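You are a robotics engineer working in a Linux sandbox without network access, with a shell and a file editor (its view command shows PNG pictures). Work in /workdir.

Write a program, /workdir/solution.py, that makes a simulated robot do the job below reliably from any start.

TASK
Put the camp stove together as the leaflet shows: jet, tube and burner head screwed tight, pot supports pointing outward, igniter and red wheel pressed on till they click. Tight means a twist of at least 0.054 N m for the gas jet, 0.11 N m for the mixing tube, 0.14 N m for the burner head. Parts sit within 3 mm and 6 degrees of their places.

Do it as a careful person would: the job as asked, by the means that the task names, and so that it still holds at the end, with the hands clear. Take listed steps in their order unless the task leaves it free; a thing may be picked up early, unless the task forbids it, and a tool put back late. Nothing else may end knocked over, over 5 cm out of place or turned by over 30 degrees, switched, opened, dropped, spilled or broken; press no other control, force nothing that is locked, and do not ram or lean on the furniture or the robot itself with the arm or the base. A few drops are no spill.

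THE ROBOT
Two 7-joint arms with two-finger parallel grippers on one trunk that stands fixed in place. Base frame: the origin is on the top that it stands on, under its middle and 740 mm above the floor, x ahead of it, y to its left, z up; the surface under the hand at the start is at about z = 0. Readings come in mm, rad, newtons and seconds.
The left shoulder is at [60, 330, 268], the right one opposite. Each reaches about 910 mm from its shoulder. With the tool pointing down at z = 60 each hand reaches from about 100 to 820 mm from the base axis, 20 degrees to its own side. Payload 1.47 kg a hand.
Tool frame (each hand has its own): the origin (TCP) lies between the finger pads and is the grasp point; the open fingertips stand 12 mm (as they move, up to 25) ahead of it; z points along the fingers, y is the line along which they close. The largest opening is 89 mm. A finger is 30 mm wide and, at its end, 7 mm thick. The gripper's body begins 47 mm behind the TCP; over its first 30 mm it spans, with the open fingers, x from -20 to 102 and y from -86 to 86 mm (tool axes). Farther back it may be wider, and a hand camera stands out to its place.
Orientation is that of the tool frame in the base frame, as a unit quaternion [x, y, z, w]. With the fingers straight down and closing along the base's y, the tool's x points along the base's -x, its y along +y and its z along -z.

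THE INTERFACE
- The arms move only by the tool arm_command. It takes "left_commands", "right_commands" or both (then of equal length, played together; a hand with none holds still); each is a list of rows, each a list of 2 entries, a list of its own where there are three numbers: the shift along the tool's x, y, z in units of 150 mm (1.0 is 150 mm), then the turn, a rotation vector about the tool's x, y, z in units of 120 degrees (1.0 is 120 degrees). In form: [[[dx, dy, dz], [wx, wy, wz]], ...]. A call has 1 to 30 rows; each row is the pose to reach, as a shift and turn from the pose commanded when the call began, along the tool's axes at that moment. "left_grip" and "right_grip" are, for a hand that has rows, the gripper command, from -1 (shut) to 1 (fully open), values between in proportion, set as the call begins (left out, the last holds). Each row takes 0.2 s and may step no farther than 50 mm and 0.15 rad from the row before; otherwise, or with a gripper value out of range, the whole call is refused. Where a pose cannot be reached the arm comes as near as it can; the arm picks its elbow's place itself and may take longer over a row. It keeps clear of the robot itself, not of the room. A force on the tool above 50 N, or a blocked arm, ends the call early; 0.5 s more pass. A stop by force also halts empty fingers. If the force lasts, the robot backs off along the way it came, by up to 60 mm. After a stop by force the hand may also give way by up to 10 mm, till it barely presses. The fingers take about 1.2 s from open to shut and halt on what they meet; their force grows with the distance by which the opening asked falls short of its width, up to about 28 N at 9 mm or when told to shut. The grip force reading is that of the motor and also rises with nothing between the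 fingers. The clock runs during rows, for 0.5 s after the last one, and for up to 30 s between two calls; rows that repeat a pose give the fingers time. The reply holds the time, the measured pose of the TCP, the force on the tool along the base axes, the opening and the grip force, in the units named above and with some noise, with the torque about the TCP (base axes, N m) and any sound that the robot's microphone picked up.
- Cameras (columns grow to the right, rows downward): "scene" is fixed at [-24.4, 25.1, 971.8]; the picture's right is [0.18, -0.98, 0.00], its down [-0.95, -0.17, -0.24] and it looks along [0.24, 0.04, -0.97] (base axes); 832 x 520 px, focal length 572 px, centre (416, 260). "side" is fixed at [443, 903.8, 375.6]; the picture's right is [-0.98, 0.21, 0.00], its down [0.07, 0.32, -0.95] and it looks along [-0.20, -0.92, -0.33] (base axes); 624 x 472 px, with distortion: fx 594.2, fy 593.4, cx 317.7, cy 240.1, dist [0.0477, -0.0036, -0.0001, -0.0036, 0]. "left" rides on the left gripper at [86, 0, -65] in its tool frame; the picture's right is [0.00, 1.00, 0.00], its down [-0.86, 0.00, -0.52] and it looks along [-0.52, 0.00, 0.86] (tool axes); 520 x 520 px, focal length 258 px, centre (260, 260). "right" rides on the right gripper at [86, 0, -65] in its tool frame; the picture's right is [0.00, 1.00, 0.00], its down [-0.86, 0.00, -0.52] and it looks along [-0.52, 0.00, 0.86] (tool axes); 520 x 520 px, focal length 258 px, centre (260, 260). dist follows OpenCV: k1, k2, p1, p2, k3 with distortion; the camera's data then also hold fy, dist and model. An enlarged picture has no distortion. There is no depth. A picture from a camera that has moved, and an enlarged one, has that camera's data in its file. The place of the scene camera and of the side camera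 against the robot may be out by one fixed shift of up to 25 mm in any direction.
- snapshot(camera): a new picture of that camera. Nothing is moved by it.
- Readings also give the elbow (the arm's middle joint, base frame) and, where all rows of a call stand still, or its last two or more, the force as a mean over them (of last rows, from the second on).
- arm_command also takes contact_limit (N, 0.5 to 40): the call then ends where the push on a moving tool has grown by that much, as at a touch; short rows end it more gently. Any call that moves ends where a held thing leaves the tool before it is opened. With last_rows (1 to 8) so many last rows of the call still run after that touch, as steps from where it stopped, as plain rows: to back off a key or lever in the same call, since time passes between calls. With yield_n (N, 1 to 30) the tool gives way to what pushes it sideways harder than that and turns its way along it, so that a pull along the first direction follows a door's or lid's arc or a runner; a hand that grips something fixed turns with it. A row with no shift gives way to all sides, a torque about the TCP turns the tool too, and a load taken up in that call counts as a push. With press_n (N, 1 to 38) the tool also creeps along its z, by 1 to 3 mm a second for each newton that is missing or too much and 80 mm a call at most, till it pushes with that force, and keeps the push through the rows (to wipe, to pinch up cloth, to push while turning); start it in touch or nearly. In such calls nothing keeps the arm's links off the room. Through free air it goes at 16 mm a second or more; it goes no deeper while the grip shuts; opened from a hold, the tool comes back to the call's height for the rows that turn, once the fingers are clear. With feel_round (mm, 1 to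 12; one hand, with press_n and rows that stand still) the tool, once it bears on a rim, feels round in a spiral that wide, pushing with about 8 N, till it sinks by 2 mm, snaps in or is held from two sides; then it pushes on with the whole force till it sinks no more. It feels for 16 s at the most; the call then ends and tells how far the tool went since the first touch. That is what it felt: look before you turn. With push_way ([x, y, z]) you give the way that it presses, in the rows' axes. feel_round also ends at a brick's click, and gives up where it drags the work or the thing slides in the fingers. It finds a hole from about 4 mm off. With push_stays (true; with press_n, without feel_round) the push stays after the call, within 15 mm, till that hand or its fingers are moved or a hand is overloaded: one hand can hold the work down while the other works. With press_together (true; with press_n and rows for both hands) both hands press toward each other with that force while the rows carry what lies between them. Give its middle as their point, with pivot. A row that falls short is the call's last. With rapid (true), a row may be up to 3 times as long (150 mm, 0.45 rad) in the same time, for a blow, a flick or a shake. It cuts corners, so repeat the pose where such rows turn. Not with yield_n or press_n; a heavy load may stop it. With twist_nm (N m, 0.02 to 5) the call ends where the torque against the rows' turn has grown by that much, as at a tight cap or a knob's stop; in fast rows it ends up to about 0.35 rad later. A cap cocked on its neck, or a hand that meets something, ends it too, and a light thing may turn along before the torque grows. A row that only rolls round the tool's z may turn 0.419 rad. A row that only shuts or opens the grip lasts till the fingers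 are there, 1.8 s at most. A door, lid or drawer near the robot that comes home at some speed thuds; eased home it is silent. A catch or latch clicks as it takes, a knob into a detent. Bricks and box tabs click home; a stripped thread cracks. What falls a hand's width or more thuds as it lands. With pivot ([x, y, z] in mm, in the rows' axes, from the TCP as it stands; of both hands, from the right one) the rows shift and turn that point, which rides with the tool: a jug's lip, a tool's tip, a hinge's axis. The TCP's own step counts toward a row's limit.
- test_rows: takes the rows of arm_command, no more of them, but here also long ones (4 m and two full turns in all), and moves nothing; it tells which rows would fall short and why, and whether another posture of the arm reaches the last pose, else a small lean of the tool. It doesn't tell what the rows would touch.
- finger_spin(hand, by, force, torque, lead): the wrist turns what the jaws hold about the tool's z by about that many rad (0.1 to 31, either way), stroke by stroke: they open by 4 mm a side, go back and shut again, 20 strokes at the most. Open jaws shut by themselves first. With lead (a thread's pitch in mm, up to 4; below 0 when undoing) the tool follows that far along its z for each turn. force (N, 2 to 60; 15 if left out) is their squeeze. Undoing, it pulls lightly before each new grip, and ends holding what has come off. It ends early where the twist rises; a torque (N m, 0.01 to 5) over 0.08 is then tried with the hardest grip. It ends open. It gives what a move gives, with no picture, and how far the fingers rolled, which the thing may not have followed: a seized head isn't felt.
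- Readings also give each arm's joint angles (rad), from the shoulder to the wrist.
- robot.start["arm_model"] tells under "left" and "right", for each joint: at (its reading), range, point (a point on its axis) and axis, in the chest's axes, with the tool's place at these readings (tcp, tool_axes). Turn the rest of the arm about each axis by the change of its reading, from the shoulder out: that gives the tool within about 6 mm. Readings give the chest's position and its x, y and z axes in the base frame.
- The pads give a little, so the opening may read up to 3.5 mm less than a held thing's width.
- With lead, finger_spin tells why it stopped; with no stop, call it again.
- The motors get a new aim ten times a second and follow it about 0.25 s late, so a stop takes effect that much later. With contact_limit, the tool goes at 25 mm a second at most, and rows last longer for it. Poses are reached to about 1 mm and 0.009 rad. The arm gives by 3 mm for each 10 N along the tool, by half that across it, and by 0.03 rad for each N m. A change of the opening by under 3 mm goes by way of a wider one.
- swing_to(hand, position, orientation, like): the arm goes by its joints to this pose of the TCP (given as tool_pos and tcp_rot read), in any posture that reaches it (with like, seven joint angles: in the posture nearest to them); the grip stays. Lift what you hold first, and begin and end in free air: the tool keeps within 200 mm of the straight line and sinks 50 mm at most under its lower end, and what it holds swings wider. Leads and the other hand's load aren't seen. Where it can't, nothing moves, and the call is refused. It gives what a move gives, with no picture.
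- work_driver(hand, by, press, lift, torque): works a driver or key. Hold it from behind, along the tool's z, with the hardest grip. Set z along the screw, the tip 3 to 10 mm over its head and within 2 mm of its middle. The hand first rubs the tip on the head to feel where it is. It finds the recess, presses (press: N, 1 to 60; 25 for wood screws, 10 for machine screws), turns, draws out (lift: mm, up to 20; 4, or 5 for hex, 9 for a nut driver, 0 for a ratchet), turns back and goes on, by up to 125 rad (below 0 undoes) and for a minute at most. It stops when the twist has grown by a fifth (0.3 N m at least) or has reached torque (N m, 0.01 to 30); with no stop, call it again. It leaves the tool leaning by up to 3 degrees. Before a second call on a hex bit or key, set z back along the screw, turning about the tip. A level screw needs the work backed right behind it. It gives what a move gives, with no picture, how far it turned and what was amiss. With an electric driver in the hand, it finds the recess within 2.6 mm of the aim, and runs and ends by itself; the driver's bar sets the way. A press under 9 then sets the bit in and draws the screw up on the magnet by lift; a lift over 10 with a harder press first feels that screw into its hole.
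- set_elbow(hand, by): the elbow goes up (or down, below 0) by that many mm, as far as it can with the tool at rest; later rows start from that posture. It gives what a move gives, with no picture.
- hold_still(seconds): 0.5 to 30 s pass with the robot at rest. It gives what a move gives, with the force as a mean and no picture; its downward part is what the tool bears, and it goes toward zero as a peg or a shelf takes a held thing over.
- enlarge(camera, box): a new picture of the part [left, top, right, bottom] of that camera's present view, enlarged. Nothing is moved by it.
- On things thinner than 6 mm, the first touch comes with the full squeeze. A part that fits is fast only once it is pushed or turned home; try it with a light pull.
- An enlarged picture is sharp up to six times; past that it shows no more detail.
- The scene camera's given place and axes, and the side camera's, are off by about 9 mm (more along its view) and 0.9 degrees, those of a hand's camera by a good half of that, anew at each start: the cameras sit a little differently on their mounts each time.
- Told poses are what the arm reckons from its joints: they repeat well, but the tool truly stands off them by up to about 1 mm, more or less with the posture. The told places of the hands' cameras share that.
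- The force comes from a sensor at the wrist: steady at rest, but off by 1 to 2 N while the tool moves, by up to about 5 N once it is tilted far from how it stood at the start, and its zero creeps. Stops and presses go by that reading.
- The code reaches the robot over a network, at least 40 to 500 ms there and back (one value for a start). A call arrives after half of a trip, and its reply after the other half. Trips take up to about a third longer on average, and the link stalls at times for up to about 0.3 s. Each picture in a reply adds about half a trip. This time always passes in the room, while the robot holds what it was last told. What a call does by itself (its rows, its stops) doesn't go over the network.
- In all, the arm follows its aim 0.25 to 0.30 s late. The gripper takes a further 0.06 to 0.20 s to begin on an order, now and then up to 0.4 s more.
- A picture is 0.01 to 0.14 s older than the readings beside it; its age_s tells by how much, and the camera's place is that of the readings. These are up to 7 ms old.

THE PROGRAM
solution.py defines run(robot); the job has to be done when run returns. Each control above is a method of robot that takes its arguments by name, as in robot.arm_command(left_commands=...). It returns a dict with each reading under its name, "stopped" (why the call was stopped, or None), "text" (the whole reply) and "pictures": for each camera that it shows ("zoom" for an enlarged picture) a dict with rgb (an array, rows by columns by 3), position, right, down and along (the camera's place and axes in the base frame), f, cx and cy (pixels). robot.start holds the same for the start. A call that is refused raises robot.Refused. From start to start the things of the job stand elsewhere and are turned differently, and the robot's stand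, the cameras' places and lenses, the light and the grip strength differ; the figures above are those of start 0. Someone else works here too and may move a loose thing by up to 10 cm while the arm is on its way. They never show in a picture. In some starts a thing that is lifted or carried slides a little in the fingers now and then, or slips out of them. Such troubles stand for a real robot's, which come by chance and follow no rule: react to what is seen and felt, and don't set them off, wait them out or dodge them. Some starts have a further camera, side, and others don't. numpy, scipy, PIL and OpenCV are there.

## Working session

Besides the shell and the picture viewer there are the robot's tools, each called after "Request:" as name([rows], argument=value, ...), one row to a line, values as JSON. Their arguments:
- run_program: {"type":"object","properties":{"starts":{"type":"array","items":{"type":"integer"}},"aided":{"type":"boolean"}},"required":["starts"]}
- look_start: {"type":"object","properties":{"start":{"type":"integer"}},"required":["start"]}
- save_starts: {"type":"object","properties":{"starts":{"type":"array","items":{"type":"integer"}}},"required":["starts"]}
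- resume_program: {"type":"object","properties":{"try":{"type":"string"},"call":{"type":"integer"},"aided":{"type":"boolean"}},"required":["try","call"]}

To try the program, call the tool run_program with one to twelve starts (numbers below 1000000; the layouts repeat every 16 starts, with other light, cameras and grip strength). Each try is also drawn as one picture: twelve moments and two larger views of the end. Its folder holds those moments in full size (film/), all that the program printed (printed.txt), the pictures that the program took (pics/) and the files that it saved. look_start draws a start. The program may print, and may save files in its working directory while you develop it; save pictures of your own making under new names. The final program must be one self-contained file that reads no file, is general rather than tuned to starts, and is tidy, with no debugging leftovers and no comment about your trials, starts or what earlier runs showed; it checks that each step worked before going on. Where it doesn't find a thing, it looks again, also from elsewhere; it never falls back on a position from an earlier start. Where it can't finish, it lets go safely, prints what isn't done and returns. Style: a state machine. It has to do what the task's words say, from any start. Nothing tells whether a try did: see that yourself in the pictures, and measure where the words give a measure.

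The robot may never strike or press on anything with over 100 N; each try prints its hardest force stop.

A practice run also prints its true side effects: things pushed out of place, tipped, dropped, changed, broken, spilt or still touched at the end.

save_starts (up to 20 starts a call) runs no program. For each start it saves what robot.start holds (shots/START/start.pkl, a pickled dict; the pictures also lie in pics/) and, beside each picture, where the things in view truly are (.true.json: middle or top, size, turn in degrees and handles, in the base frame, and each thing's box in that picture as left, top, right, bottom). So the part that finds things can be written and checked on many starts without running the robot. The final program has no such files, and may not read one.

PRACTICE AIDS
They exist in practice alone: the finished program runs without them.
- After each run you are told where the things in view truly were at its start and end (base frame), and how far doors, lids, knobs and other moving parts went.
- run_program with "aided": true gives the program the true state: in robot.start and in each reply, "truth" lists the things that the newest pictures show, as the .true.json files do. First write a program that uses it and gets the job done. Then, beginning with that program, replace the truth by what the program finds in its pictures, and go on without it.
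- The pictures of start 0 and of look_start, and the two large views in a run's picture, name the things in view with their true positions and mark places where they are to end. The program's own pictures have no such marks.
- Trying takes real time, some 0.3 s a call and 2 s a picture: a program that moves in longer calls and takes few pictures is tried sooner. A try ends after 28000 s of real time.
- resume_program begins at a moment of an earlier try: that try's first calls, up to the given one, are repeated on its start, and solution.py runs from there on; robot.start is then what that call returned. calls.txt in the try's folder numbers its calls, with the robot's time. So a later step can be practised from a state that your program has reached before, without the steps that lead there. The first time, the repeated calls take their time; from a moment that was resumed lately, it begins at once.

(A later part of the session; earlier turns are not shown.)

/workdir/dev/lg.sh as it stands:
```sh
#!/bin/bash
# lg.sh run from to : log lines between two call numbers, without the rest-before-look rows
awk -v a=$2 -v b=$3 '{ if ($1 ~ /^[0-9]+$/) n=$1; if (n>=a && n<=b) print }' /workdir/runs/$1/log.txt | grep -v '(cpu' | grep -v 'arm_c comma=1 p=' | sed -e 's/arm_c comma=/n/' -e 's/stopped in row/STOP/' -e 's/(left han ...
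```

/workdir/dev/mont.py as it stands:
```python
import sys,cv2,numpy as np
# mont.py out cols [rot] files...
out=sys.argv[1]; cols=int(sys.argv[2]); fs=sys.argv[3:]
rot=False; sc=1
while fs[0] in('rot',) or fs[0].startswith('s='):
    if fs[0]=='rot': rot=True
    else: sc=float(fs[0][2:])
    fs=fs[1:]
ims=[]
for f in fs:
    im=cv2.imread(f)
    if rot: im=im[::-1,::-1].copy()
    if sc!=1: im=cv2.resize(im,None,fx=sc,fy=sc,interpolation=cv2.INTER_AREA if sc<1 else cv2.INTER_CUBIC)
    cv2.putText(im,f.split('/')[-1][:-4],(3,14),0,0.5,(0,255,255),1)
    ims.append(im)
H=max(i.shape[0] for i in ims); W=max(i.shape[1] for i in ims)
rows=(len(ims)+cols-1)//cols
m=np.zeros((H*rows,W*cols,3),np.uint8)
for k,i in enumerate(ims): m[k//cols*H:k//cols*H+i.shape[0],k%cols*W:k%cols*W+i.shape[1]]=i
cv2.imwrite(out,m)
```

Request:
run_program(starts=[2002,2005,2008,2010,2001,2003,2006,2007,2009,2011,2012,2015], aided=true)

```text
start 2002: the program ran to its end; ended at 456 s after 261 calls; force stops 0; side effects: none; picture: runs/032_start2002/film.png
truly, at the start (base frame, mm): stove base middle [153.0, 100.0, 17.0], turned -7.0 degrees; air collar middle [410.0, 40.0, 9.0], turned 121.0 degrees; wind guard middle [394.0, 287.0, 7.0], turned 37.0 degrees; pot support middle [167.0, -166.0, 56.0], turned -92.0 degrees; pot support middle [215.0, -168.0, 56.0], turned -92.0 degrees; pot support middle [263.0, -170.0, 56.0], turned -92.0 degrees; pot support middle [311.0, -172.0, 56.0], turned -92.0 degrees; gas jet middle [76.0, -76.0, 8.0], turned 19.0 degrees; mixing tube middle [355.0, 184.0, 29.0], turned -28.0 degrees; burner head middle [148.0, 251.0, 16.0], turned -178.0 degrees; igniter middle [299.0, -263.0, 31.0], turned 27.0 degrees; valve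 wheel middle [327.0, 74.0, 9.0], turned 139.0 degrees; peg block middle [290.0, -88.0, 11.0], turned -90.0 degrees; leaflet middle [570.0, 56.0, 133.0], turned -93.0 degrees; slotted rest middle [239.0, -168.0, 14.0], turned -92.0 degrees
truly, at the end (base frame, mm): stove base middle [156.0, 100.0, 17.0], turned -8.0 degrees; air collar middle [410.0, 40.0, 9.0], turned 121.0 degrees; wind guard middle [394.0, 287.0, 7.0], turned 37.0 degrees; pot support middle [167.0, -166.0, 56.0], turned -92.0 degrees; pot support middle [215.0, -168.0, 56.0], turned -92.0 degrees; pot support middle [263.0, -170.0, 56.0], turned -92.0 degrees; pot support middle [311.0, -172.0, 56.0], turned -92.0 degrees; gas jet middle [76.0, -76.0, 8.0], turned 19.0 degrees; mixing tube middle [355.0, 184.0, 29.0], turned -28.0 degrees; burner head middle [148.0, 251.0, 16.0], turned -178.0 degrees; igniter middle [159.0, 89.0, 25.0], turned -140.0 degrees; valve wheel middle [327.0, 74.0, 9.0], turned 139.0 degrees
[72] first igniter
[75] DROPPED
[101] grasp: the fingers didn't shut on the igniter
[127] grasp: the fingers didn't shut on the igniter
[146] aim: no grip on the igniter is within reach
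[194] the igniter isn't where it was
[219] the igniter isn't where it was
tion.py", line 2374, in call
    if _S['n'] > _S.get('limit', 1300): raise RuntimeError("call limit")
                                        ^^^^^^^^^^^^^^^^^^^^^^^^^^^^^^^^
RuntimeError: call limit

clock 455.3 calls 261

start 2005: the program ran to its end; ended at 407 s after 261 calls; force stops 0; side effects: none; picture: runs/032_start2005/film.png
truly, at the start (base frame, mm): stove base middle [275.0, 139.0, 17.0], turned -91.0 degrees; air collar middle [415.0, 386.0, 9.0], turned -81.0 degrees; wind guard middle [240.0, 397.0, 7.0], turned 122.0 degrees; pot support middle [216.0, -139.0, 56.0], turned -83.0 degrees; pot support middle [264.0, -133.0, 56.0], turned -83.0 degrees; pot support middle [312.0, -127.0, 56.0], turned -83.0 degrees; pot support middle [359.0, -121.0, 56.0], turned -83.0 degrees; gas jet middle [325.0, -38.0, 8.0], turned 74.0 degrees; mixing tube middle [468.0, 447.0, 29.0], turned 151.0 degrees; burner head middle [425.0, 89.0, 16.0], turned 153.0 degrees; igniter middle [235.0, 281.0, 31.0], turned 47.0 degrees; valve wheel middle [421.0, 28.0, 9.0], turned 13.0 degrees; slotted rest middle [288.0, -129.0, 14.0], turned -83.0 degrees; peg block middle [340.0, 12.0, 11.0], turned -90.0 degrees; leaflet middle [631.0, 255.0, 133.0], turned -84.0 degrees
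truly, at the end (base frame, mm): stove base middle [275.0, 139.0, 17.0], turned -91.0 degrees; air collar middle [415.0, 386.0, 9.0], turned -81.0 degrees; wind guard middle [240.0, 397.0, 7.0], turned 122.0 degrees; pot support middle [216.0, -139.0, 56.0], turned -83.0 degrees; pot support middle [264.0, -133.0, 56.0], turned -83.0 degrees; pot support middle [312.0, -127.0, 56.0], turned -83.0 degrees; pot support middle [359.0, -121.0, 56.0], turned -83.0 degrees; gas jet middle [325.0, -38.0, 8.0], turned 74.0 degrees; mixing tube middle [371.0, 230.0, 15.0], turned 171.0 degrees; burner head middle [425.0, 89.0, 16.0], turned 153.0 degrees; igniter middle [235.0, 281.0, 31.0], turned 47.0 degrees; valve wheel middle [421.0, 28.0, 9.0], turned 13.0 degrees; peg block middle [340.0, 12.0, 11.0], turned -90.0 degrees; slotted rest middle [288.0, -129.0, 14.0], turned -83.0 degrees; leaflet middle [631.0, 255.0, 133.0], turned -84.0 degrees
[93] first mixing tube
[96] DROPPED
[196] RECOVERED mixing tube
[199] DROPPED
[228] the mixing tube isn't where it was
tion.py", line 2374, in call
    if _S['n'] > _S.get('limit', 1300): raise RuntimeError("call limit")
                                        ^^^^^^^^^^^^^^^^^^^^^^^^^^^^^^^^
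RuntimeError: call limit

clock 407.0 calls 261

start 2008: the program ran to its end; ended at 400 s after 261 calls; force stops 0; side effects: none; picture: runs/032_start2008/film.png
truly, at the start (base frame, mm): stove base middle [308.0, 76.0, 17.0], turned -107.0 degrees; air collar middle [417.0, 269.0, 9.0], turned -57.0 degrees; wind guard middle [286.0, 406.0, 7.0], turned -92.0 degrees; pot support middle [143.0, -201.0, 56.0], turned -80.0 degrees; pot support middle [191.0, -192.0, 56.0], turned -80.0 degrees; pot support middle [238.0, -184.0, 56.0], turned -80.0 degrees; pot support middle [285.0, -176.0, 56.0], turned -80.0 degrees; gas jet middle [249.0, -53.0, 8.0], turned -162.0 degrees; mixing tube middle [125.0, 235.0, 29.0], turned 33.0 degrees; burner head middle [323.0, 220.0, 16.0], turned -146.0 degrees; igniter middle [443.0, -86.0, 31.0], turned -2.0 degrees; valve wheel middle [406.0, -182.0, 9.0], turned 57.0 degrees; peg block middle [340.0, -88.0, 11.0], turned -90.0 degrees; slotted rest middle [214.0, -187.0, 14.0], turned -80.0 degrees; leaflet middle [599.0, 131.0, 133.0], turned -88.0 degrees
truly, at the end (base frame, mm): stove base middle [308.0, 76.0, 17.0], turned -107.0 degrees; air collar middle [417.0, 269.0, 9.0], turned -57.0 degrees; wind guard middle [286.0, 406.0, 7.0], turned -92.0 degrees; pot support middle [143.0, -201.0, 56.0], turned -80.0 degrees; pot support middle [191.0, -192.0, 56.0], turned -80.0 degrees; pot support middle [238.0, -184.0, 56.0], turned -80.0 degrees; pot support middle [285.0, -176.0, 56.0], turned -80.0 degrees; gas jet middle [15.0, 75.0, 7.0], turned -103.0 degrees; mixing tube middle [125.0, 235.0, 29.0], turned 33.0 degrees; burner head middle [323.0, 220.0, 16.0], turned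 -146.0 degrees; igniter middle [443.0, -86.0, 31.0], turned -2.0 degrees; valve wheel middle [406.0, -182.0, 9.0], turned 57.0 degrees; peg block middle [340.0, -88.0, 11.0], turned -90.0 degrees; slotted rest middle [214.0, -187.0, 14.0], turned -80.0 degrees; leaflet middle [599.0, 131.0, 133.0], turned -88.0 degrees
[43] first gas jet
[46] DROPPED
[71] grasp: the fingers met something on the way to the gas jet
[92] grasp: the fingers met something on the way to the gas jet
[114] grasp: the fingers met something on the way to the gas jet
[139] RECOVERED gas jet
[142] DROPPED
[180] aim: the arm fell short
[183] approach: the arm fell short
[186] approach: the arm fell short
[201] aim: no grip on the gas jet is within reach
[223] aim: no grip on the gas jet is within reach
[243] aim: no grip on the gas jet is within reach
tion.py", line 2374, in call
    if _S['n'] > _S.get('limit', 1300): raise RuntimeError("call limit")
                                        ^^^^^^^^^^^^^^^^^^^^^^^^^^^^^^^^
RuntimeError: call limit

clock 400.2 calls 261

start 2010: the program ran to its end; ended at 509 s after 261 calls; force stops 0; side effects: none; picture: runs/032_start2010/film.png
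truly, at the start (base frame, mm): stove base middle [188.0, 23.0, 17.0], turned 174.0 degrees; air collar middle [383.0, 392.0, 9.0], turned -15.0 degrees; wind guard middle [372.0, 216.0, 7.0], turned -155.0 degrees; pot support middle [136.0, -132.0, 56.0], turned -89.0 degrees; pot support middle [184.0, -131.0, 56.0], turned -89.0 degrees; pot support middle [232.0, -130.0, 56.0], turned -89.0 degrees; pot support middle [280.0, -129.0, 56.0], turned -89.0 degrees; gas jet middle [440.0, 49.0, 8.0], turned -128.0 degrees; mixing tube middle [213.0, 301.0, 29.0], turned 143.0 degrees; burner head middle [196.0, 220.0, 16.0], turned -112.0 degrees; igniter middle [327.0, 173.0, 31.0], turned -41.0 degrees; valve wheel middle [323.0, -226.0, 9.0], turned -92.0 degrees; leaflet middle [614.0, -1.0, 133.0], turned -97.0 degrees; peg block middle [340.0, -38.0, 11.0], turned -90.0 degrees; slotted rest middle [208.0, -129.0, 14.0], turned -89.0 degrees
truly, at the end (base frame, mm): stove base middle [188.0, 23.0, 17.0], turned 174.0 degrees; air collar middle [383.0, 392.0, 9.0], turned -15.0 degrees; wind guard middle [372.0, 216.0, 7.0], turned -155.0 degrees; pot support middle [136.0, -132.0, 56.0], turned -89.0 degrees; pot support middle [184.0, -131.0, 56.0], turned -89.0 degrees; pot support middle [232.0, -130.0, 56.0], turned -89.0 degrees; pot support middle [280.0, -129.0, 56.0], turned -89.0 degrees; gas jet middle [592.0, -220.0, 8.0], turned 138.0 degrees; mixing tube middle [213.0, 301.0, 29.0], turned 143.0 degrees; burner head middle [196.0, 220.0, 16.0], turned -112.0 degrees; igniter middle [327.0, 173.0, 31.0], turned -41.0 degrees; valve wheel middle [323.0, -226.0, 9.0], turned -92.0 degrees; peg block middle [340.0, -38.0, 11.0], turned -90.0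 degrees; slotted rest middle [208.0, -129.0, 14.0], turned -89.0 degrees
[43] first gas jet
[46] DROPPED
[108] RECOVERED gas jet
[110] carry: the gas jet has left the fingers
[152] aim: no grip on the gas jet is within reach
[193] aim: no grip on the gas jet is within reach
[242] the gas jet isn't where it was
tion.py", line 2374, in call
    if _S['n'] > _S.get('limit', 1300): raise RuntimeError("call limit")
                                        ^^^^^^^^^^^^^^^^^^^^^^^^^^^^^^^^
RuntimeError: call limit

clock 508.3 calls 261

start 2001: the program ran to its end; ended at 394 s after 261 calls; force stops 0; side effects: stove head on the floor; picture: runs/032_start2001/film.png
truly, at the start (base frame, mm): stove base middle [214.0, 46.0, 17.0], turned 58.0 degrees; air collar middle [164.0, 346.0, 9.0], turned 165.0 degrees; wind guard middle [388.0, 345.0, 7.0], turned -116.0 degrees; pot support middle [225.0, -242.0, 56.0], turned -90.0 degrees; pot support middle [273.0, -242.0, 56.0], turned -90.0 degrees; pot support middle [321.0, -242.0, 56.0], turned -90.0 degrees; pot support middle [369.0, -243.0, 56.0], turned -90.0 degrees; gas jet middle [357.0, -153.0, 8.0], turned -10.0 degrees; mixing tube middle [404.0, 236.0, 29.0], turned 153.0 degrees; burner head middle [387.0, 137.0, 16.0], turned -47.0 degrees; igniter middle [388.0, 33.0, 31.0], turned 169.0 degrees; valve wheel middle [91.0, -179.0, 9.0], turned -173.0 degrees; leaflet middle [572.0, -41.0, 133.0], turned -79.0 degrees; slotted rest middle [297.0, -241.0, 14.0], turned -90.0 degrees; peg block middle [290.0, -138.0, 11.0], turned -90.0 degrees
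truly, at the end (base frame, mm): stove base middle [214.0, 46.0, 17.0], turned 58.0 degrees; air collar middle [164.0, 346.0, 9.0], turned 165.0 degrees; wind guard middle [388.0, 345.0, 7.0], turned -116.0 degrees; pot support middle [225.0, -242.0, 56.0], turned -90.0 degrees; pot support middle [273.0, -242.0, 56.0], turned -90.0 degrees; pot support middle [321.0, -242.0, 56.0], turned -90.0 degrees; pot support middle [369.0, -243.0, 56.0], turned -90.0 degrees; gas jet middle [357.0, -153.0, 8.0], turned -10.0 degrees; mixing tube middle [404.0, 236.0, 29.0], turned 153.0 degrees; burner head middle [532.0, 140.0, -720.0], turned 92.0 degrees; igniter middle [388.0, 33.0, 31.0], turned 169.0 degrees; valve wheel middle [91.0, -179.0, 9.0], turned -173.0 degrees
[45] first burner head
[48] DROPPED
[75] RECOVERED burner head
[78] DROPPED
[103] the burner head doesn't show in its place
[154] the burner head isn't where it was
[160] the burner head isn't where it was
[208] the burner head isn't where it was
[232] the burner head isn't where it was
tion.py", line 2374, in call
    if _S['n'] > _S.get('limit', 1300): raise RuntimeError("call limit")
                                        ^^^^^^^^^^^^^^^^^^^^^^^^^^^^^^^^
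RuntimeError: call limit

clock 394.1 calls 261

start 2003: the program ran to its end; ended at 509 s after 244 calls; force stops 0; side effects: stove arm4 is still touched; picture: runs/032_start2003/film.png
truly, at the start (base frame, mm): stove base middle [272.0, 40.0, 17.0], turned -88.0 degrees; air collar middle [330.0, 370.0, 9.0], turned 167.0 degrees; wind guard middle [21.0, 175.0, 7.0], turned 58.0 degrees; pot support middle [71.0, -146.0, 56.0], turned -105.0 degrees; pot support middle [117.0, -159.0, 56.0], turned -105.0 degrees; pot support middle [164.0, -171.0, 56.0], turned -105.0 degrees; pot support middle [210.0, -183.0, 56.0], turned -105.0 degrees; gas jet middle [214.0, 269.0, 8.0], turned 154.0 degrees; mixing tube middle [252.0, 350.0, 29.0], turned -128.0 degrees; burner head middle [235.0, 207.0, 16.0], turned 94.0 degrees; igniter middle [141.0, 129.0, 31.0], turned 3.0 degrees; valve wheel middle [177.0, -277.0, 9.0], turned -66.0 degrees; leaflet middle [549.0, 96.0, 133.0], turned -87.0 degrees; peg block middle [290.0, -88.0, 11.0], turned -90.0 degrees; slotted rest middle [141.0, -164.0, 14.0], turned -105.0 degrees
truly, at the end (base frame, mm): stove base middle [272.0, 41.0, 17.0], turned -88.0 degrees; air collar middle [330.0, 370.0, 9.0], turned 167.0 degrees; wind guard middle [21.0, 175.0, 7.0], turned 58.0 degrees; pot support middle [380.0, -152.0, 13.0], turned 60.0 degrees; pot support middle [265.0, -76.0, 18.0], turned -51.0 degrees; pot support middle [175.0, -30.0, 2.0], turned -77.0 degrees; pot support middle [210.0, -184.0, 86.0], turned -104.0 degrees; gas jet middle [214.0, 269.0, 8.0], turned 154.0 degrees; mixing tube middle [252.0, 350.0, 29.0], turned -128.0 degrees; burner head middle [235.0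, 207.0, 16.0], turned 94.0 degrees; igniter middle [141.0, 129.0, 31.0], turned 3.0 degrees; valve wheel middle [177.0, -277.0, 9.0], turned -66.0 degrees; slotted rest middle [140.0, -164.0, 14.0], turned -105.0 degrees; peg block middle [290.0, -88.0, 11.0], turned -90.0 degrees; leaflet middle [549.0, 96.0, 133.0], turned -87.0 degrees
[43] first pot support
[47] DROPPED
[87] RECOVERED pot support
[90] DROPPED
[121] RECOVERED pot support
[125] DROPPED
[158] hand_over: the fingers didn't shut on the pot support
[167] hand_over: the fingers didn't shut on the pot support
[208] RECOVERED pot support
[212] DROPPED
[244] RECOVERED pot support
clock 509.0 calls 244

start 2006: the program ran to its end; ended at 439 s after 261 calls; force stops 0; side effects: none; picture: runs/032_start2006/film.png
truly, at the start (base frame, mm): stove base middle [363.0, -268.0, 17.0], turned -52.0 degrees; air collar middle [367.0, -45.0, 9.0], turned -114.0 degrees; wind guard middle [99.0, -183.0, 7.0], turned -101.0 degrees; pot support middle [433.0, -550.0, 56.0], turned -46.0 degrees; pot support middle [467.0, -517.0, 56.0], turned -46.0 degrees; pot support middle [502.0, -483.0, 56.0], turned -46.0 degrees; pot support middle [536.0, -450.0, 56.0], turned -46.0 degrees; gas jet middle [231.0, -312.0, 8.0], turned -99.0 degrees; mixing tube middle [494.0, -194.0, 29.0], turned -94.0 degrees; burner head middle [251.0, -141.0, 16.0], turned 111.0 degrees; igniter middle [396.0, -434.0, 31.0], turned 138.0 degrees; valve wheel middle [597.0, -244.0, 9.0], turned -7.0 degrees; leaflet middle [630.0, -34.0, 133.0], turned -47.0 degrees; slotted rest middle [484.0, -499.0, 14.0], turned -46.0 degrees; peg block middle [515.0, -317.0, 11.0], turned -45.0 degrees
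truly, at the end (base frame, mm): stove base middle [361.0, -267.0, 17.0], turned -51.0 degrees; air collar middle [367.0, -45.0, 9.0], turned -114.0 degrees; wind guard middle [99.0, -183.0, 7.0], turned -101.0 degrees; pot support middle [433.0, -550.0, 56.0], turned -46.0 degrees; pot support middle [467.0, -517.0, 56.0], turned -46.0 degrees; pot support middle [502.0, -483.0, 56.0], turned -46.0 degrees; pot support middle [536.0, -450.0, 56.0], turned -46.0 degrees; gas jet middle [231.0, -312.0, 8.0], turned -99.0 degrees; mixing tube middle [494.0, -194.0, 29.0], turned -94.0 degrees; burner head middle [251.0, -141.0, 16.0], turned 111.0 degrees; igniter middle [396.0, -434.0, 31.0], turned 138.0 degrees; valve wheel middle [431.0, -641.0, 15.0], turned 142.0 degrees; peg block middle [515.0, -317.0, 11.0], turned -45.0 degrees; leaflet middle [630.0, -34.0, 133.0], turned -47.0 degrees
[44] first valve wheel
[47] DROPPED
[108] RECOVERED valve wheel
[111] DROPPED
[139] RECOVERED valve wheel
[142] DROPPED
[171] carry: swing_to was refused: it found no way there; nothing moved
[173] carry: swing_to was refused: it found no way there; nothing moved
[175] carry: swing_to was refused: it found no way there; nothing moved
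[177] carry: swing_to was refused: it found no way there; nothing moved
[179] carry: swing_to was refused: it found no way there; nothing moved
[181] carry: swing_to was refused: it found no way there; nothing moved
[183] carry: swing_to was refused: it found no way there; nothing moved
[185] carry: swing_to was refused: it found no way there; nothing moved
[187] carry: swing_to was refused: it found no way there; nothing moved
[189] carry: swing_to was refused: it found no way there; nothing moved
[191] carry: swing_to was refused: it found no way there; nothing moved
[193] carry: swing_to was refused: it found no way there; nothing moved
[195] carry: swing_to was refused: it found no way there; nothing moved
[197] carry: swing_to was refused: it found no way there; nothing moved
[199] carry: swing_to was refused: it found no way there; nothing moved
[201] carry: swing_to was refused: it found no way there; nothing moved
[203] carry: swing_to was refused: it found no way there; nothing moved
[205] carry: swing_to was refused: it found no way there; nothing moved
[207] carry: swing_to was refused: it found no way there; nothing moved
[209] carry: swing_to was refused: it found no way there; nothing moved
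[226] the valve wheel isn't where it was
[249] aim: no grip on the valve wheel is within reach
tion.py", line 2374, in call
    if _S['n'] > _S.get('limit', 1300): raise RuntimeError("call limit")
                                        ^^^^^^^^^^^^^^^^^^^^^^^^^^^^^^^^
RuntimeError: call limit

clock 439.3 calls 261

start 2007: the program ran to its end; ended at 468 s after 230 calls; force stops 0; side effects: stove arm3 is still touched; picture: runs/032_start2007/film.png
truly, at the start (base frame, mm): stove base middle [275.0, 114.0, 17.0], turned 83.0 degrees; air collar middle [475.0, 196.0, 9.0], turned 77.0 degrees; wind guard middle [260.0, 413.0, 7.0], turned -158.0 degrees; pot support middle [210.0, -128.0, 56.0], turned -93.0 degrees; pot support middle [258.0, -131.0, 56.0], turned -93.0 degrees; pot support middle [306.0, -134.0, 56.0], turned -93.0 degrees; pot support middle [354.0, -136.0, 56.0], turned -93.0 degrees; gas jet middle [220.0, 229.0, 8.0], turned 0.0 degrees; mixing tube middle [263.0, 264.0, 29.0], turned -4.0 degrees; burner head middle [73.0, 71.0, 16.0], turned -99.0 degrees; igniter middle [358.0, -249.0, 31.0], turned 141.0 degrees; valve wheel middle [174.0, -13.0, 9.0], turned -23.0 degrees; leaflet middle [635.0, 172.0, 133.0], turned -96.0 degrees; slotted rest middle [282.0, -131.0, 14.0], turned -93.0 degrees; peg block middle [340.0, -38.0, 11.0], turned -90.0 degrees
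truly, at the end (base frame, mm): stove base middle [275.0, 114.0, 17.0], turned 83.0 degrees; air collar middle [475.0, 196.0, 9.0], turned 77.0 degrees; wind guard middle [260.0, 413.0, 7.0], turned -158.0 degrees; pot support middle [279.0, 14.0, 2.0], turned -88.0 degrees; pot support middle [268.0, -15.0, 4.0], turned 10.0 degrees; pot support middle [306.0, -133.0, 86.0], turned -93.0 degrees; pot support middle [72.0, -49.0, 2.0], turned 145.0 degrees; gas jet middle [220.0, 229.0, 8.0], turned 0.0 degrees; mixing tube middle [263.0, 264.0, 29.0], turned -4.0 degrees; burner head middle [73.0, 71.0, 16.0], turned -99.0 degrees; igniter middle [358.0, -249.0, 31.0], turned 141.0 degrees; valve wheel middle [174.0, -13.0, 9.0], turned -23.0 degrees; slotted rest middle [281.0, -132.0, 14.0], turned -93.0 degrees; peg block middle [340.0, -38.0, 11.0], turned -90.0 degrees; leaflet middle [635.0, 172.0, 133.0], turned -96.0 degrees
[44] first pot support
[48] DROPPED
[77] hand_over: the pot support has left the fingers
[102] grasp: the fingers didn't shut on the pot support
[117] RECOVERED pot support
[121] DROPPED
[161] RECOVERED pot support
[164] DROPPED
[191] RECOVERED pot support
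[195] DROPPED
[215] grasp: the fingers didn't shut on the pot support
[230] RECOVERED pot support
clock 467.6 calls 230

start 2009: the program ran to its end; ended at 356 s after 261 calls; force stops 0; side effects: none; picture: runs/032_start2009/film.png
truly, at the start (base frame, mm): stove base middle [248.0, 156.0, 17.0], turned 91.0 degrees; air collar middle [322.0, 285.0, 9.0], turned 90.0 degrees; wind guard middle [230.0, 403.0, 7.0], turned 153.0 degrees; pot support middle [191.0, -124.0, 56.0], turned -87.0 degrees; pot support middle [239.0, -122.0, 56.0], turned -87.0 degrees; pot support middle [287.0, -119.0, 56.0], turned -87.0 degrees; pot support middle [335.0, -117.0, 56.0], turned -87.0 degrees; gas jet middle [264.0, 305.0, 8.0], turned 30.0 degrees; mixing tube middle [316.0, 419.0, 29.0], turned -170.0 degrees; burner head middle [235.0, 10.0, 16.0], turned 20.0 degrees; igniter middle [179.0, 50.0, 31.0], turned -32.0 degrees; valve wheel middle [420.0, 131.0, 9.0], turned -32.0 degrees; leaflet middle [623.0, 77.0, 133.0], turned -101.0 degrees; slotted rest middle [263.0, -119.0, 14.0], turned -87.0 degrees; peg block middle [340.0, 12.0, 11.0], turned -90.0 degrees
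truly, at the end (base frame, mm): stove base middle [248.0, 156.0, 17.0], turned 91.0 degrees; air collar middle [245.0, 187.0, 30.0], turned 70.0 degrees; wind guard middle [230.0, 403.0, 7.0], turned 153.0 degrees; pot support middle [191.0, -124.0, 56.0], turned -87.0 degrees; pot support middle [239.0, -122.0, 56.0], turned -87.0 degrees; pot support middle [287.0, -119.0, 56.0], turned -87.0 degrees; pot support middle [335.0, -117.0, 56.0], turned -87.0 degrees; gas jet middle [264.0, 305.0, 8.0], turned 30.0 degrees; mixing tube middle [316.0, 419.0, 29.0], turned -170.0 degrees; burner head middle [235.0, 10.0, 16.0], turned 20.0 degrees; igniter middle [179.0, 50.0, 31.0], turned -32.0 degrees; valve wheel middle [420.0, 131.0, 9.0], turned -32.0 degrees; slotted rest middle [263.0, -119.0, 14.0], turned -87.0 degrees; peg block middle [340.0, 12.0, 11.0], turned -90.0 degrees
[44] first air collar
[47] DROPPED
[138] approach: swing_to was refused: it found no way there; nothing moved
[140] approach: swing_to was refused: it found no way there; nothing moved
[142] approach: swing_to was refused: it found no way there; nothing moved
[144] approach: swing_to was refused: it found no way there; nothing moved
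[146] approach: swing_to was refused: it found no way there; nothing moved
[151] the air collar isn't where it was
[157] the air collar isn't where it was
tion.py", line 2374, in call
    if _S['n'] > _S.get('limit', 1300): raise RuntimeError("call limit")
                                        ^^^^^^^^^^^^^^^^^^^^^^^^^^^^^^^^
RuntimeError: call limit

clock 356.3 calls 261

start 2011: the program ran to its end; ended at 428 s after 261 calls; force stops 0; side effects: none; picture: runs/032_start2011/film.png
truly, at the start (base frame, mm): stove base middle [247.0, 104.0, 17.0], turned -84.0 degrees; air collar middle [356.0, 280.0, 9.0], turned 101.0 degrees; wind guard middle [417.0, 389.0, 7.0], turned -80.0 degrees; pot support middle [196.0, -122.0, 56.0], turned -95.0 degrees; pot support middle [244.0, -126.0, 56.0], turned -95.0 degrees; pot support middle [291.0, -131.0, 56.0], turned -95.0 degrees; pot support middle [339.0, -135.0, 56.0], turned -95.0 degrees; gas jet middle [181.0, 277.0, 8.0], turned 161.0 degrees; mixing tube middle [195.0, 406.0, 29.0], turned -144.0 degrees; burner head middle [241.0, 265.0, 16.0], turned -160.0 degrees; igniter middle [431.0, -10.0, 31.0], turned 174.0 degrees; valve wheel middle [416.0, -263.0, 9.0], turned -57.0 degrees; leaflet middle [604.0, -20.0, 133.0], turned -85.0 degrees; peg block middle [340.0, -38.0, 11.0], turned -90.0 degrees; slotted rest middle [268.0, -128.0, 14.0], turned -95.0 degrees
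truly, at the end (base frame, mm): stove base middle [247.0, 104.0, 17.0], turned -83.0 degrees; air collar middle [356.0, 280.0, 9.0], turned 101.0 degrees; wind guard middle [417.0, 389.0, 7.0], turned -80.0 degrees; pot support middle [196.0, -122.0, 56.0], turned -95.0 degrees; pot support middle [244.0, -126.0, 56.0], turned -95.0 degrees; pot support middle [291.0, -131.0, 56.0], turned -95.0 degrees; pot support middle [339.0, -135.0, 56.0], turned -95.0 degrees; gas jet middle [181.0, 277.0, 8.0], turned 161.0 degrees; mixing tube middle [195.0, 406.0, 29.0], turned -144.0 degrees; burner head middle [241.0, 265.0, 16.0], turned -160.0 degrees; igniter middle [275.0, 143.0, 21.0], turned -156.0 degrees; valve wheel middle [416.0, -263.0, 9.0], turned -57.0 degrees; peg block middle [340.0, -38.0, 11.0], turned -90.0 degrees; leaflet middle [604.0, -20.0, 133.0], turned -85.0 degrees; slotted rest middle [268.0, -128.0, 14.0], turned -95.0 degrees
[43] first igniter
[46] DROPPED
[70] RECOVERED igniter
[73] DROPPED
[101] grasp: the fingers didn't shut on the igniter
[126] grasp: the fingers didn't shut on the igniter
[154] grasp: the fingers didn't shut on the igniter
[173] aim: no grip on the igniter is within reach
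[226] approach: swing_to was refused: it found no way there; nothing moved
[228] approach: swing_to was refused: it found no way there; nothing moved
[233] the igniter isn't where it was
tion.py", line 2374, in call
    if _S['n'] > _S.get('limit', 1300): raise RuntimeError("call limit")
                                        ^^^^^^^^^^^^^^^^^^^^^^^^^^^^^^^^
RuntimeError: call limit

clock 427.7 calls 261

start 2012: the program ran to its end; ended at 344 s after 261 calls; force stops 0; side effects: none; picture: runs/032_start2012/film.png
truly, at the start (base frame, mm): stove base middle [266.0, 71.0, 17.0], turned 102.0 degrees; air collar middle [171.0, 294.0, 9.0], turned 93.0 degrees; wind guard middle [213.0, 224.0, 7.0], turned -171.0 degrees; pot support middle [317.0, -192.0, 56.0], turned -111.0 degrees; pot support middle [362.0, -209.0, 56.0], turned -111.0 degrees; pot support middle [407.0, -226.0, 56.0], turned -111.0 degrees; pot support middle [452.0, -243.0, 56.0], turned -111.0 degrees; gas jet middle [411.0, 67.0, 8.0], turned -59.0 degrees; mixing tube middle [491.0, 72.0, 29.0], turned 37.0 degrees; burner head middle [344.0, 259.0, 16.0], turned -88.0 degrees; igniter middle [132.0, -99.0, 31.0], turned 94.0 degrees; valve wheel middle [403.0, -99.0, 9.0], turned -47.0 degrees; slotted rest middle [385.0, -216.0, 14.0], turned -111.0 degrees; peg block middle [340.0, -88.0, 11.0], turned -90.0 degrees; leaflet middle [645.0, 98.0, 133.0], turned -84.0 degrees
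truly, at the end (base frame, mm): stove base middle [266.0, 71.0, 17.0], turned 102.0 degrees; air collar middle [171.0, 294.0, 9.0], turned 93.0 degrees; wind guard middle [230.0, 144.0, 15.0], turned 159.0 degrees; pot support middle [317.0, -192.0, 56.0], turned -111.0 degrees; pot support middle [362.0, -209.0, 56.0], turned -111.0 degrees; pot support middle [407.0, -226.0, 56.0], turned -111.0 degrees; pot support middle [452.0, -243.0, 56.0], turned -111.0 degrees; gas jet middle [411.0, 67.0, 8.0], turned -59.0 degrees; mixing tube middle [491.0, 72.0, 29.0], turned 37.0 degrees; burner head middle [344.0, 259.0, 16.0], turned -88.0 degrees; igniter middle [132.0, -99.0, 31.0], turned 94.0 degrees; valve wheel middle [403.0, -99.0, 9.0], turned -47.0 degrees; peg block middle [340.0, -88.0, 11.0], turned -90.0 degrees; slotted rest middle [385.0, -216.0, 14.0], turned -111.0 degrees; leaflet middle [645.0, 98.0, 133.0], turned -84.0 degrees
[45] first wind guard
[48] DROPPED
[69] aim: the arm fell short
[73] approach: swing_to was refused: it found no way there; nothing moved
[89] aim: the arm fell short
[115] RECOVERED wind guard
[118] DROPPED
tion.py", line 2374, in call
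    if _S['n'] > _S.get('limit', 1300): raise RuntimeError("call limit")
                                        ^^^^^^^^^^^^^^^^^^^^^^^^^^^^^^^^
RuntimeError: call limit

clock 343.8 calls 261

start 2015: the program ran to its end; ended at 428 s after 246 calls; force stops 0; side effects: stove arm1 is still touched; picture: runs/032_start2015/film.png
truly, at the start (base frame, mm): stove base middle [287.0, 56.0, 17.0], turned -89.0 degrees; air collar middle [220.0, -70.0, 9.0], turned -126.0 degrees; wind guard middle [232.0, 289.0, 7.0], turned -107.0 degrees; pot support middle [217.0, -240.0, 56.0], turned -86.0 degrees; pot support middle [265.0, -237.0, 56.0], turned -86.0 degrees; pot support middle [313.0, -234.0, 56.0], turned -86.0 degrees; pot support middle [361.0, -230.0, 56.0], turned -86.0 degrees; gas jet middle [467.0, -12.0, 8.0], turned -115.0 degrees; mixing tube middle [416.0, 153.0, 29.0], turned 74.0 degrees; burner head middle [406.0, 248.0, 16.0], turned -28.0 degrees; igniter middle [233.0, 163.0, 31.0], turned -50.0 degrees; valve wheel middle [508.0, -200.0, 9.0], turned 18.0 degrees; slotted rest middle [289.0, -234.0, 14.0], turned -86.0 degrees; peg block middle [340.0, -88.0, 11.0], turned -90.0 degrees; leaflet middle [597.0, 89.0, 133.0], turned -88.0 degrees
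truly, at the end (base frame, mm): stove base middle [287.0, 56.0, 17.0], turned -89.0 degrees; air collar middle [222.0, -69.0, 9.0], turned -126.0 degrees; wind guard middle [232.0, 289.0, 7.0], turned -107.0 degrees; pot support middle [350.0, -3.0, 324.0], turned 180.0 degrees; pot support middle [265.0, -237.0, 56.0], turned -86.0 degrees; pot support middle [313.0, -234.0, 56.0], turned -86.0 degrees; pot support middle [361.0, -230.0, 56.0], turned -86.0 degrees; gas jet middle [467.0, -12.0, 8.0], turned -115.0 degrees; mixing tube middle [416.0, 153.0, 29.0], turned 74.0 degrees; burner head middle [406.0, 248.0, 16.0], turned -28.0 degrees; igniter middle [233.0, 163.0, 31.0], turned -50.0 degrees; valve wheel middle [508.0, -200.0, 9.0], turned 18.0 degrees; peg block middle [342.0, -85.0, 11.0], turned -94.0 degrees; leaflet middle [597.0, 89.0, 133.0], turned -88.0 degrees; slotted rest middle [289.0, -234.0, 14.0], turned -86.0 degrees
[46] first pot support
[50] DROPPED
[89] RECOVERED pot support
[92] DROPPED
[163] RECOVERED pot support
[166] DROPPED
[204] RECOVERED pot support
[207] DROPPED
[246] RECOVERED pot support
clock 428.1 calls 246
```

```bash
cd /workdir; g(){ bash dev/lg.sh $1 $2 $3 200 | grep -E "STUDY q|PRINT|pick |STOP|grip=-1.0|seen:|== SEARCH" | sed -E 's/(stove base|peg block|slotted rest|valve wheel|wind guard|air collar|burner head|mixing tube|gas jet|igniter) \[[^]]*\] ERR=\[-?[0-9]\.[0-9]? +-?[0-9]\.[0-9]? +-?[0-9]\.[0-9]? *\];? ?/\1, /g' | cut -c1-170; }; echo 2002; g 032_start2002 75 200; echo 2011; g 032_start2011 73 200; echo 2008; g 032_start2008 46 205
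```

```text
2002
PRINT DROPPED
 [79] seen: stove base, burner head, valve wheel, igniter [152.7 103.9] ERR=[12.1 0.9 -0. ]; gas jet 
 [82] seen: stove base, igniter [166.6 79.3] ERR=[2.7 0.3 24.4] | missing: []
 [95] fit igniter STUDY q=0.85 mid=[162.4 82. 20.5] tilt=90 ERR=[-1.6 3. -0.5]
 pick igniter right cost=91.0 p=[156. 77.2 32.3] r=418 roll=-40 lean=0 push=[]
 101 t=176 r n1 grip=-1.0 p=[154.1 77.6 35. ] yaw=37 tilt=0.3 F=[-4. -2.1 6.9] Tz=0.180 w=61.2 j7=40 j3=2 
PRINT grasp: the fingers didn't shut on the igniter
 [108] seen: stove base, igniter, | missing: []
 [120] fit igniter STUDY q=0.88 mid=[160.7 86.9 22.9] tilt=85 ERR=[-1.3 2.9 -0.1]
 pick igniter left cost=88.5 p=[154.3 82.2 32.3] r=265 roll=105 lean=0 push=[]
 127 t=218 l n1 grip=-1.0 p=[153. 83.1 34.6] yaw=36 tilt=0.8 F=[-5. 4.2 8.7] Tz=0.100 w=61.6 j7=103 j3=6 
PRINT grasp: the fingers didn't shut on the igniter
 [134] seen: stove base, igniter [156. 97.2] ERR=[14.1 -20.5 -2.9] | missing: []
 [146] fit igniter STUDY q=0.64 mid=[158.2 72.9 8.2] tilt=90 ERR=[-0.8 -16.1 -16.8]
PRINT aim: no grip on the igniter is within reach
 [150] seen: stove base, peg block, burner head, valve wheel, gas je
== SEARCH igniter effort=27
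 [152] seen: | missing: ['igniter']
 [156] seen: | missing: ['igniter']
 [161] seen: | missing: ['igniter']
 [165] seen: | missing: ['igniter']
 [170] seen: | missing: ['igniter']
 [174] seen: | missing: ['igniter']
 [179] seen: | missing: ['igniter']
 [184] seen: | missing: ['igniter']
 [190] seen: igniter [296.4 -156.6] ERR=[137.4 -245.6 18.2] | missing: []
 [194] seen: slotted rest, peg block, | missing: []
PRINT the igniter isn't where it was
== SEARCH igniter effort=31
 [196] seen: | missing: ['igniter']
 [200] seen: | missing: ['igniter']
2011
PRINT DROPPED
 [77] seen: stove base, peg block, igniter, | missing: ['wind guard']
 [81] seen: stove base, burner head, igniter, | missing: ['wind guard']
 [92] fit igniter STUDY q=0.81 mid=[281.6 128.9 20. ] tilt=90 ERR=[-0.4 2.9 -1. ]
 pick igniter right cost=127.9 p=[281.6 128.9 36.8] r=510 roll=-45 lean=0 push=[]
 97 t=160 r n3 conta=5 p=[281.4 129.7 41.5] yaw=19 tilt=0.2 F=[-0.3 -0.1 1.8] Tz=-0.040 w=72.9 j7=46 j3=-0 STOP 3 touch
 101 t=166 r n1 grip=-1.0 p=[282.4 129.3 46.9] yaw=19 tilt=0.3 F=[-0.2 -3.3 6.7] Tz=-0.050 w=39.1 j7=45 j3=0 
PRINT grasp: the fingers didn't shut on the igniter
 [109] seen: stove base, burner head, igniter [272.9 135.3] ERR=[-4.1 -3.6 24.6] | missing: ['wind guard']
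 [121] fit igniter STUDY q=0.86 mid=[275.5 142.5 20. ] tilt=89 ERR=[-1.5 3.5 -1. ]
 pick igniter left cost=83.7 p=[275.5 142.5 31.4] r=286 roll=-118 lean=0 push=[]
 126 t=205 l n1 grip=-1.0 p=[276.9 139.6 34.9] yaw=-159 tilt=0.8 F=[0.7 -2.7 6.1] Tz=-0.070 w=60.5 j7=-98 j3=-57 
PRINT grasp: the fingers didn't shut on the igniter
 [133] seen: stove base, burner head, igniter [292.6 147.5] ERR=[15.6 8.5 24.6] | missing: ['wind guard']
 [145] fit igniter STUDY q=0.89 mid=[275.6 142.3 20.4] tilt=88 ERR=[-1.4 3.3 -0.6]
 pick igniter right cost=93.5 p=[275.6 142.3 37.2] r=519 roll=135 lean=0 push=[]
 154 t=252 r n1 grip=-1.0 p=[276.1 143.2 37.5] yaw=-159 tilt=0.0 F=[0.3 0.5 0.2] Tz=0.000 w=60.7 j7=-134 j3=4 
PRINT grasp: the fingers didn't shut on the igniter
 [161] seen: stove base, burner head, igniter [297.8 104.1] ERR=[21.9 -38.9 24.5] | missing: ['wind guard']
 [173] fit igniter STUDY q=0.57 mid=[302.6 112.8 5.6] tilt=81 ERR=[26.6 -30.2 -15.4]
PRINT aim: no grip on the igniter is within reach
 [177] seen: stove base, peg block, burner head, air collar, ignite
 [181] seen: stove base, burner head, igniter, | missing: ['wind guard']
 [192] fit igniter STUDY q=0.86 mid=[273.8 146.8 20.7] tilt=89 ERR=[-2.2 3.8 -0.3]
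 pick igniter left cost=102.0 p=[287.2 167.5 46.8] r=279 roll=-93 lean=14 push=[-34.6 27.2 0. ]
 199 t=324 l n3 conta=5 p=[286.3 166.8 48.6] yaw=-128 tilt=13.8 F=[-0.1 0. 1. ] Tz=0.010 w=3.2 j7=-63 j3=1 STOP 3 touch
2008
PRINT DROPPED
 [50] seen: stove base, burner head, gas jet, | missing: ['wind guard', 'air collar']
 [55] seen: stove base, peg block, gas jet, | missing: ['wind guard', 'air collar']
 [66] fit gas jet STUDY q=0.84 mid=[305.2 41.4 20.1] tilt=0 ERR=[0.2 0.4 0.1]
 pick gas jet left cost=33.8 p=[305.2 41.4 40.1] r=379 roll=26 lean=0 push=[]
 71 t=114 l n2 conta=8 p=[305.4 41.7 43.1] yaw=-23 tilt=0.1 F=[-0.1 -0.2 0.5] Tz=-0.020 w=28.0 j7=27 j3=2 STOP 2 touch
PRINT grasp: the fingers met something on the way to the gas jet
 [76] seen: stove base, peg block, gas jet, | missing: ['wind guard', 'air collar']
 [87] fit gas jet STUDY q=0.92 mid=[305. 41.3 19.7] tilt=0 ERR=[-0. 0.3 -0.3]
 pick gas jet left cost=38.5 p=[303.5 41.8 42.1] r=377 roll=29 lean=17 push=[]
 92 t=146 l n2 conta=8 p=[303.5 42.4 43. ] yaw=-21 tilt=17.0 F=[0.3 -0.2 0.1] Tz=0.000 w=27.6 j7=71 j3=10 STOP 2 touch
PRINT grasp: the fingers met something on the way to the gas jet
 [97] seen: stove base, peg block, gas jet, | missing: ['wind guard', 'air collar']
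 [108] fit gas jet STUDY q=0.93 mid=[305.1 41.2 19.7] tilt=0 ERR=[0.1 0.2 -0.3]
 pick gas jet right cost=42.6 p=[305.1 41.2 39.7] r=445 roll=-77 lean=0 push=[]
 114 t=183 r n2 conta=8 p=[305.1 41.7 43. ] yaw=-21 tilt=0.3 F=[-0.5 -0.9 1.7] Tz=0.030 w=28.4 j7=78 j3=2 STOP 2 touch
PRINT grasp: the fingers met something on the way to the gas jet
 [119] seen: stove base, peg block, gas jet, | missing: ['wind guard', 'air collar']
 [130] fit gas jet STUDY q=0.92 mid=[305.3 41. 20.4] tilt=0 ERR=[0.3 -0. 0.4]
 pick gas jet right cost=35.7 p=[303.9 41.6 42.8] r=444 roll=-80 lean=17 push=[]
 136 t=216 r n1 grip=-1.0 p=[304.1 41.2 42.8] yaw=-23 tilt=16.9 F=[0.6 0. 0. ] Tz=0.010 w=14.0 j7=110 j3=-3 
PRINT RECOVERED gas jet
PRINT DROPPED
 [146] seen: stove base, peg block, burner head, igniter, gas jet 
 [150] seen: stove base, gas jet [240.8 76.7] ERR=[221.9 4.8 1.2] | missing: ['wind guard', 'air collar']
 [162] fit gas jet STUDY q=0.42 mid=[240.4 78.5 5.9] tilt=87 ERR=[225.4 3.5 -1.1]
== SEARCH gas jet effort=6
 [165] seen: wind guard, air collar, gas jet, | missing: []
 [169] seen: gas jet, | missing: []
 [178] fit gas jet STUDY q=0.92 mid=[14.6 75.1 9. ] tilt=89 ERR=[-0.4 0.1 2. ]
 pick gas jet right cost=87.1 p=[-16.7 84.2 23.2] r=421 roll=-12 lean=0 push=[44. -0.9 0. ]
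PRINT aim: the arm fell short
PRINT approach: the arm fell short
PRINT approach: the arm fell short
 [192] seen: gas jet, | missing: []
 [201] fit gas jet STUDY q=0.91 mid=[15.3 75.1 7.1] tilt=91 ERR=[0.3 0.1 0.1]
PRINT aim: no grip on the gas jet is within reach
 [205] seen: mixing tube, | missing: ['gas jet']
== SEARCH gas jet effort=31
```

```bash
cd /workdir && f1(){ ls runs/032_start$1/ov_*_$2.jpg | sed -n "$3p"; }; python3 dev/mont.py /tmp/m1.png 4 s=0.62 $(f1 2002 study 1) $(f1 2002 study 2) $(f1 2011 study 2) $(f1 2011 study 3) $(f1 2008 study 1) $(f1 2008 study 6) $(f1 2010 study 4) $(f1 2006 study 4) runs/032_start2009/ov_05*_table.jpg runs/032_start2012/ov_12[0-6]_table.jpg | tail -1; ls runs/032_start2009/ov_05*_table.jpg runs/032_start2012/ov_12[0-6]_table.jpg
```

```text
runs/032_start2009/ov_051_table.jpg
runs/032_start2009/ov_055_table.jpg
runs/032_start2012/ov_122_table.jpg
runs/032_start2012/ov_126_table.jpg
```

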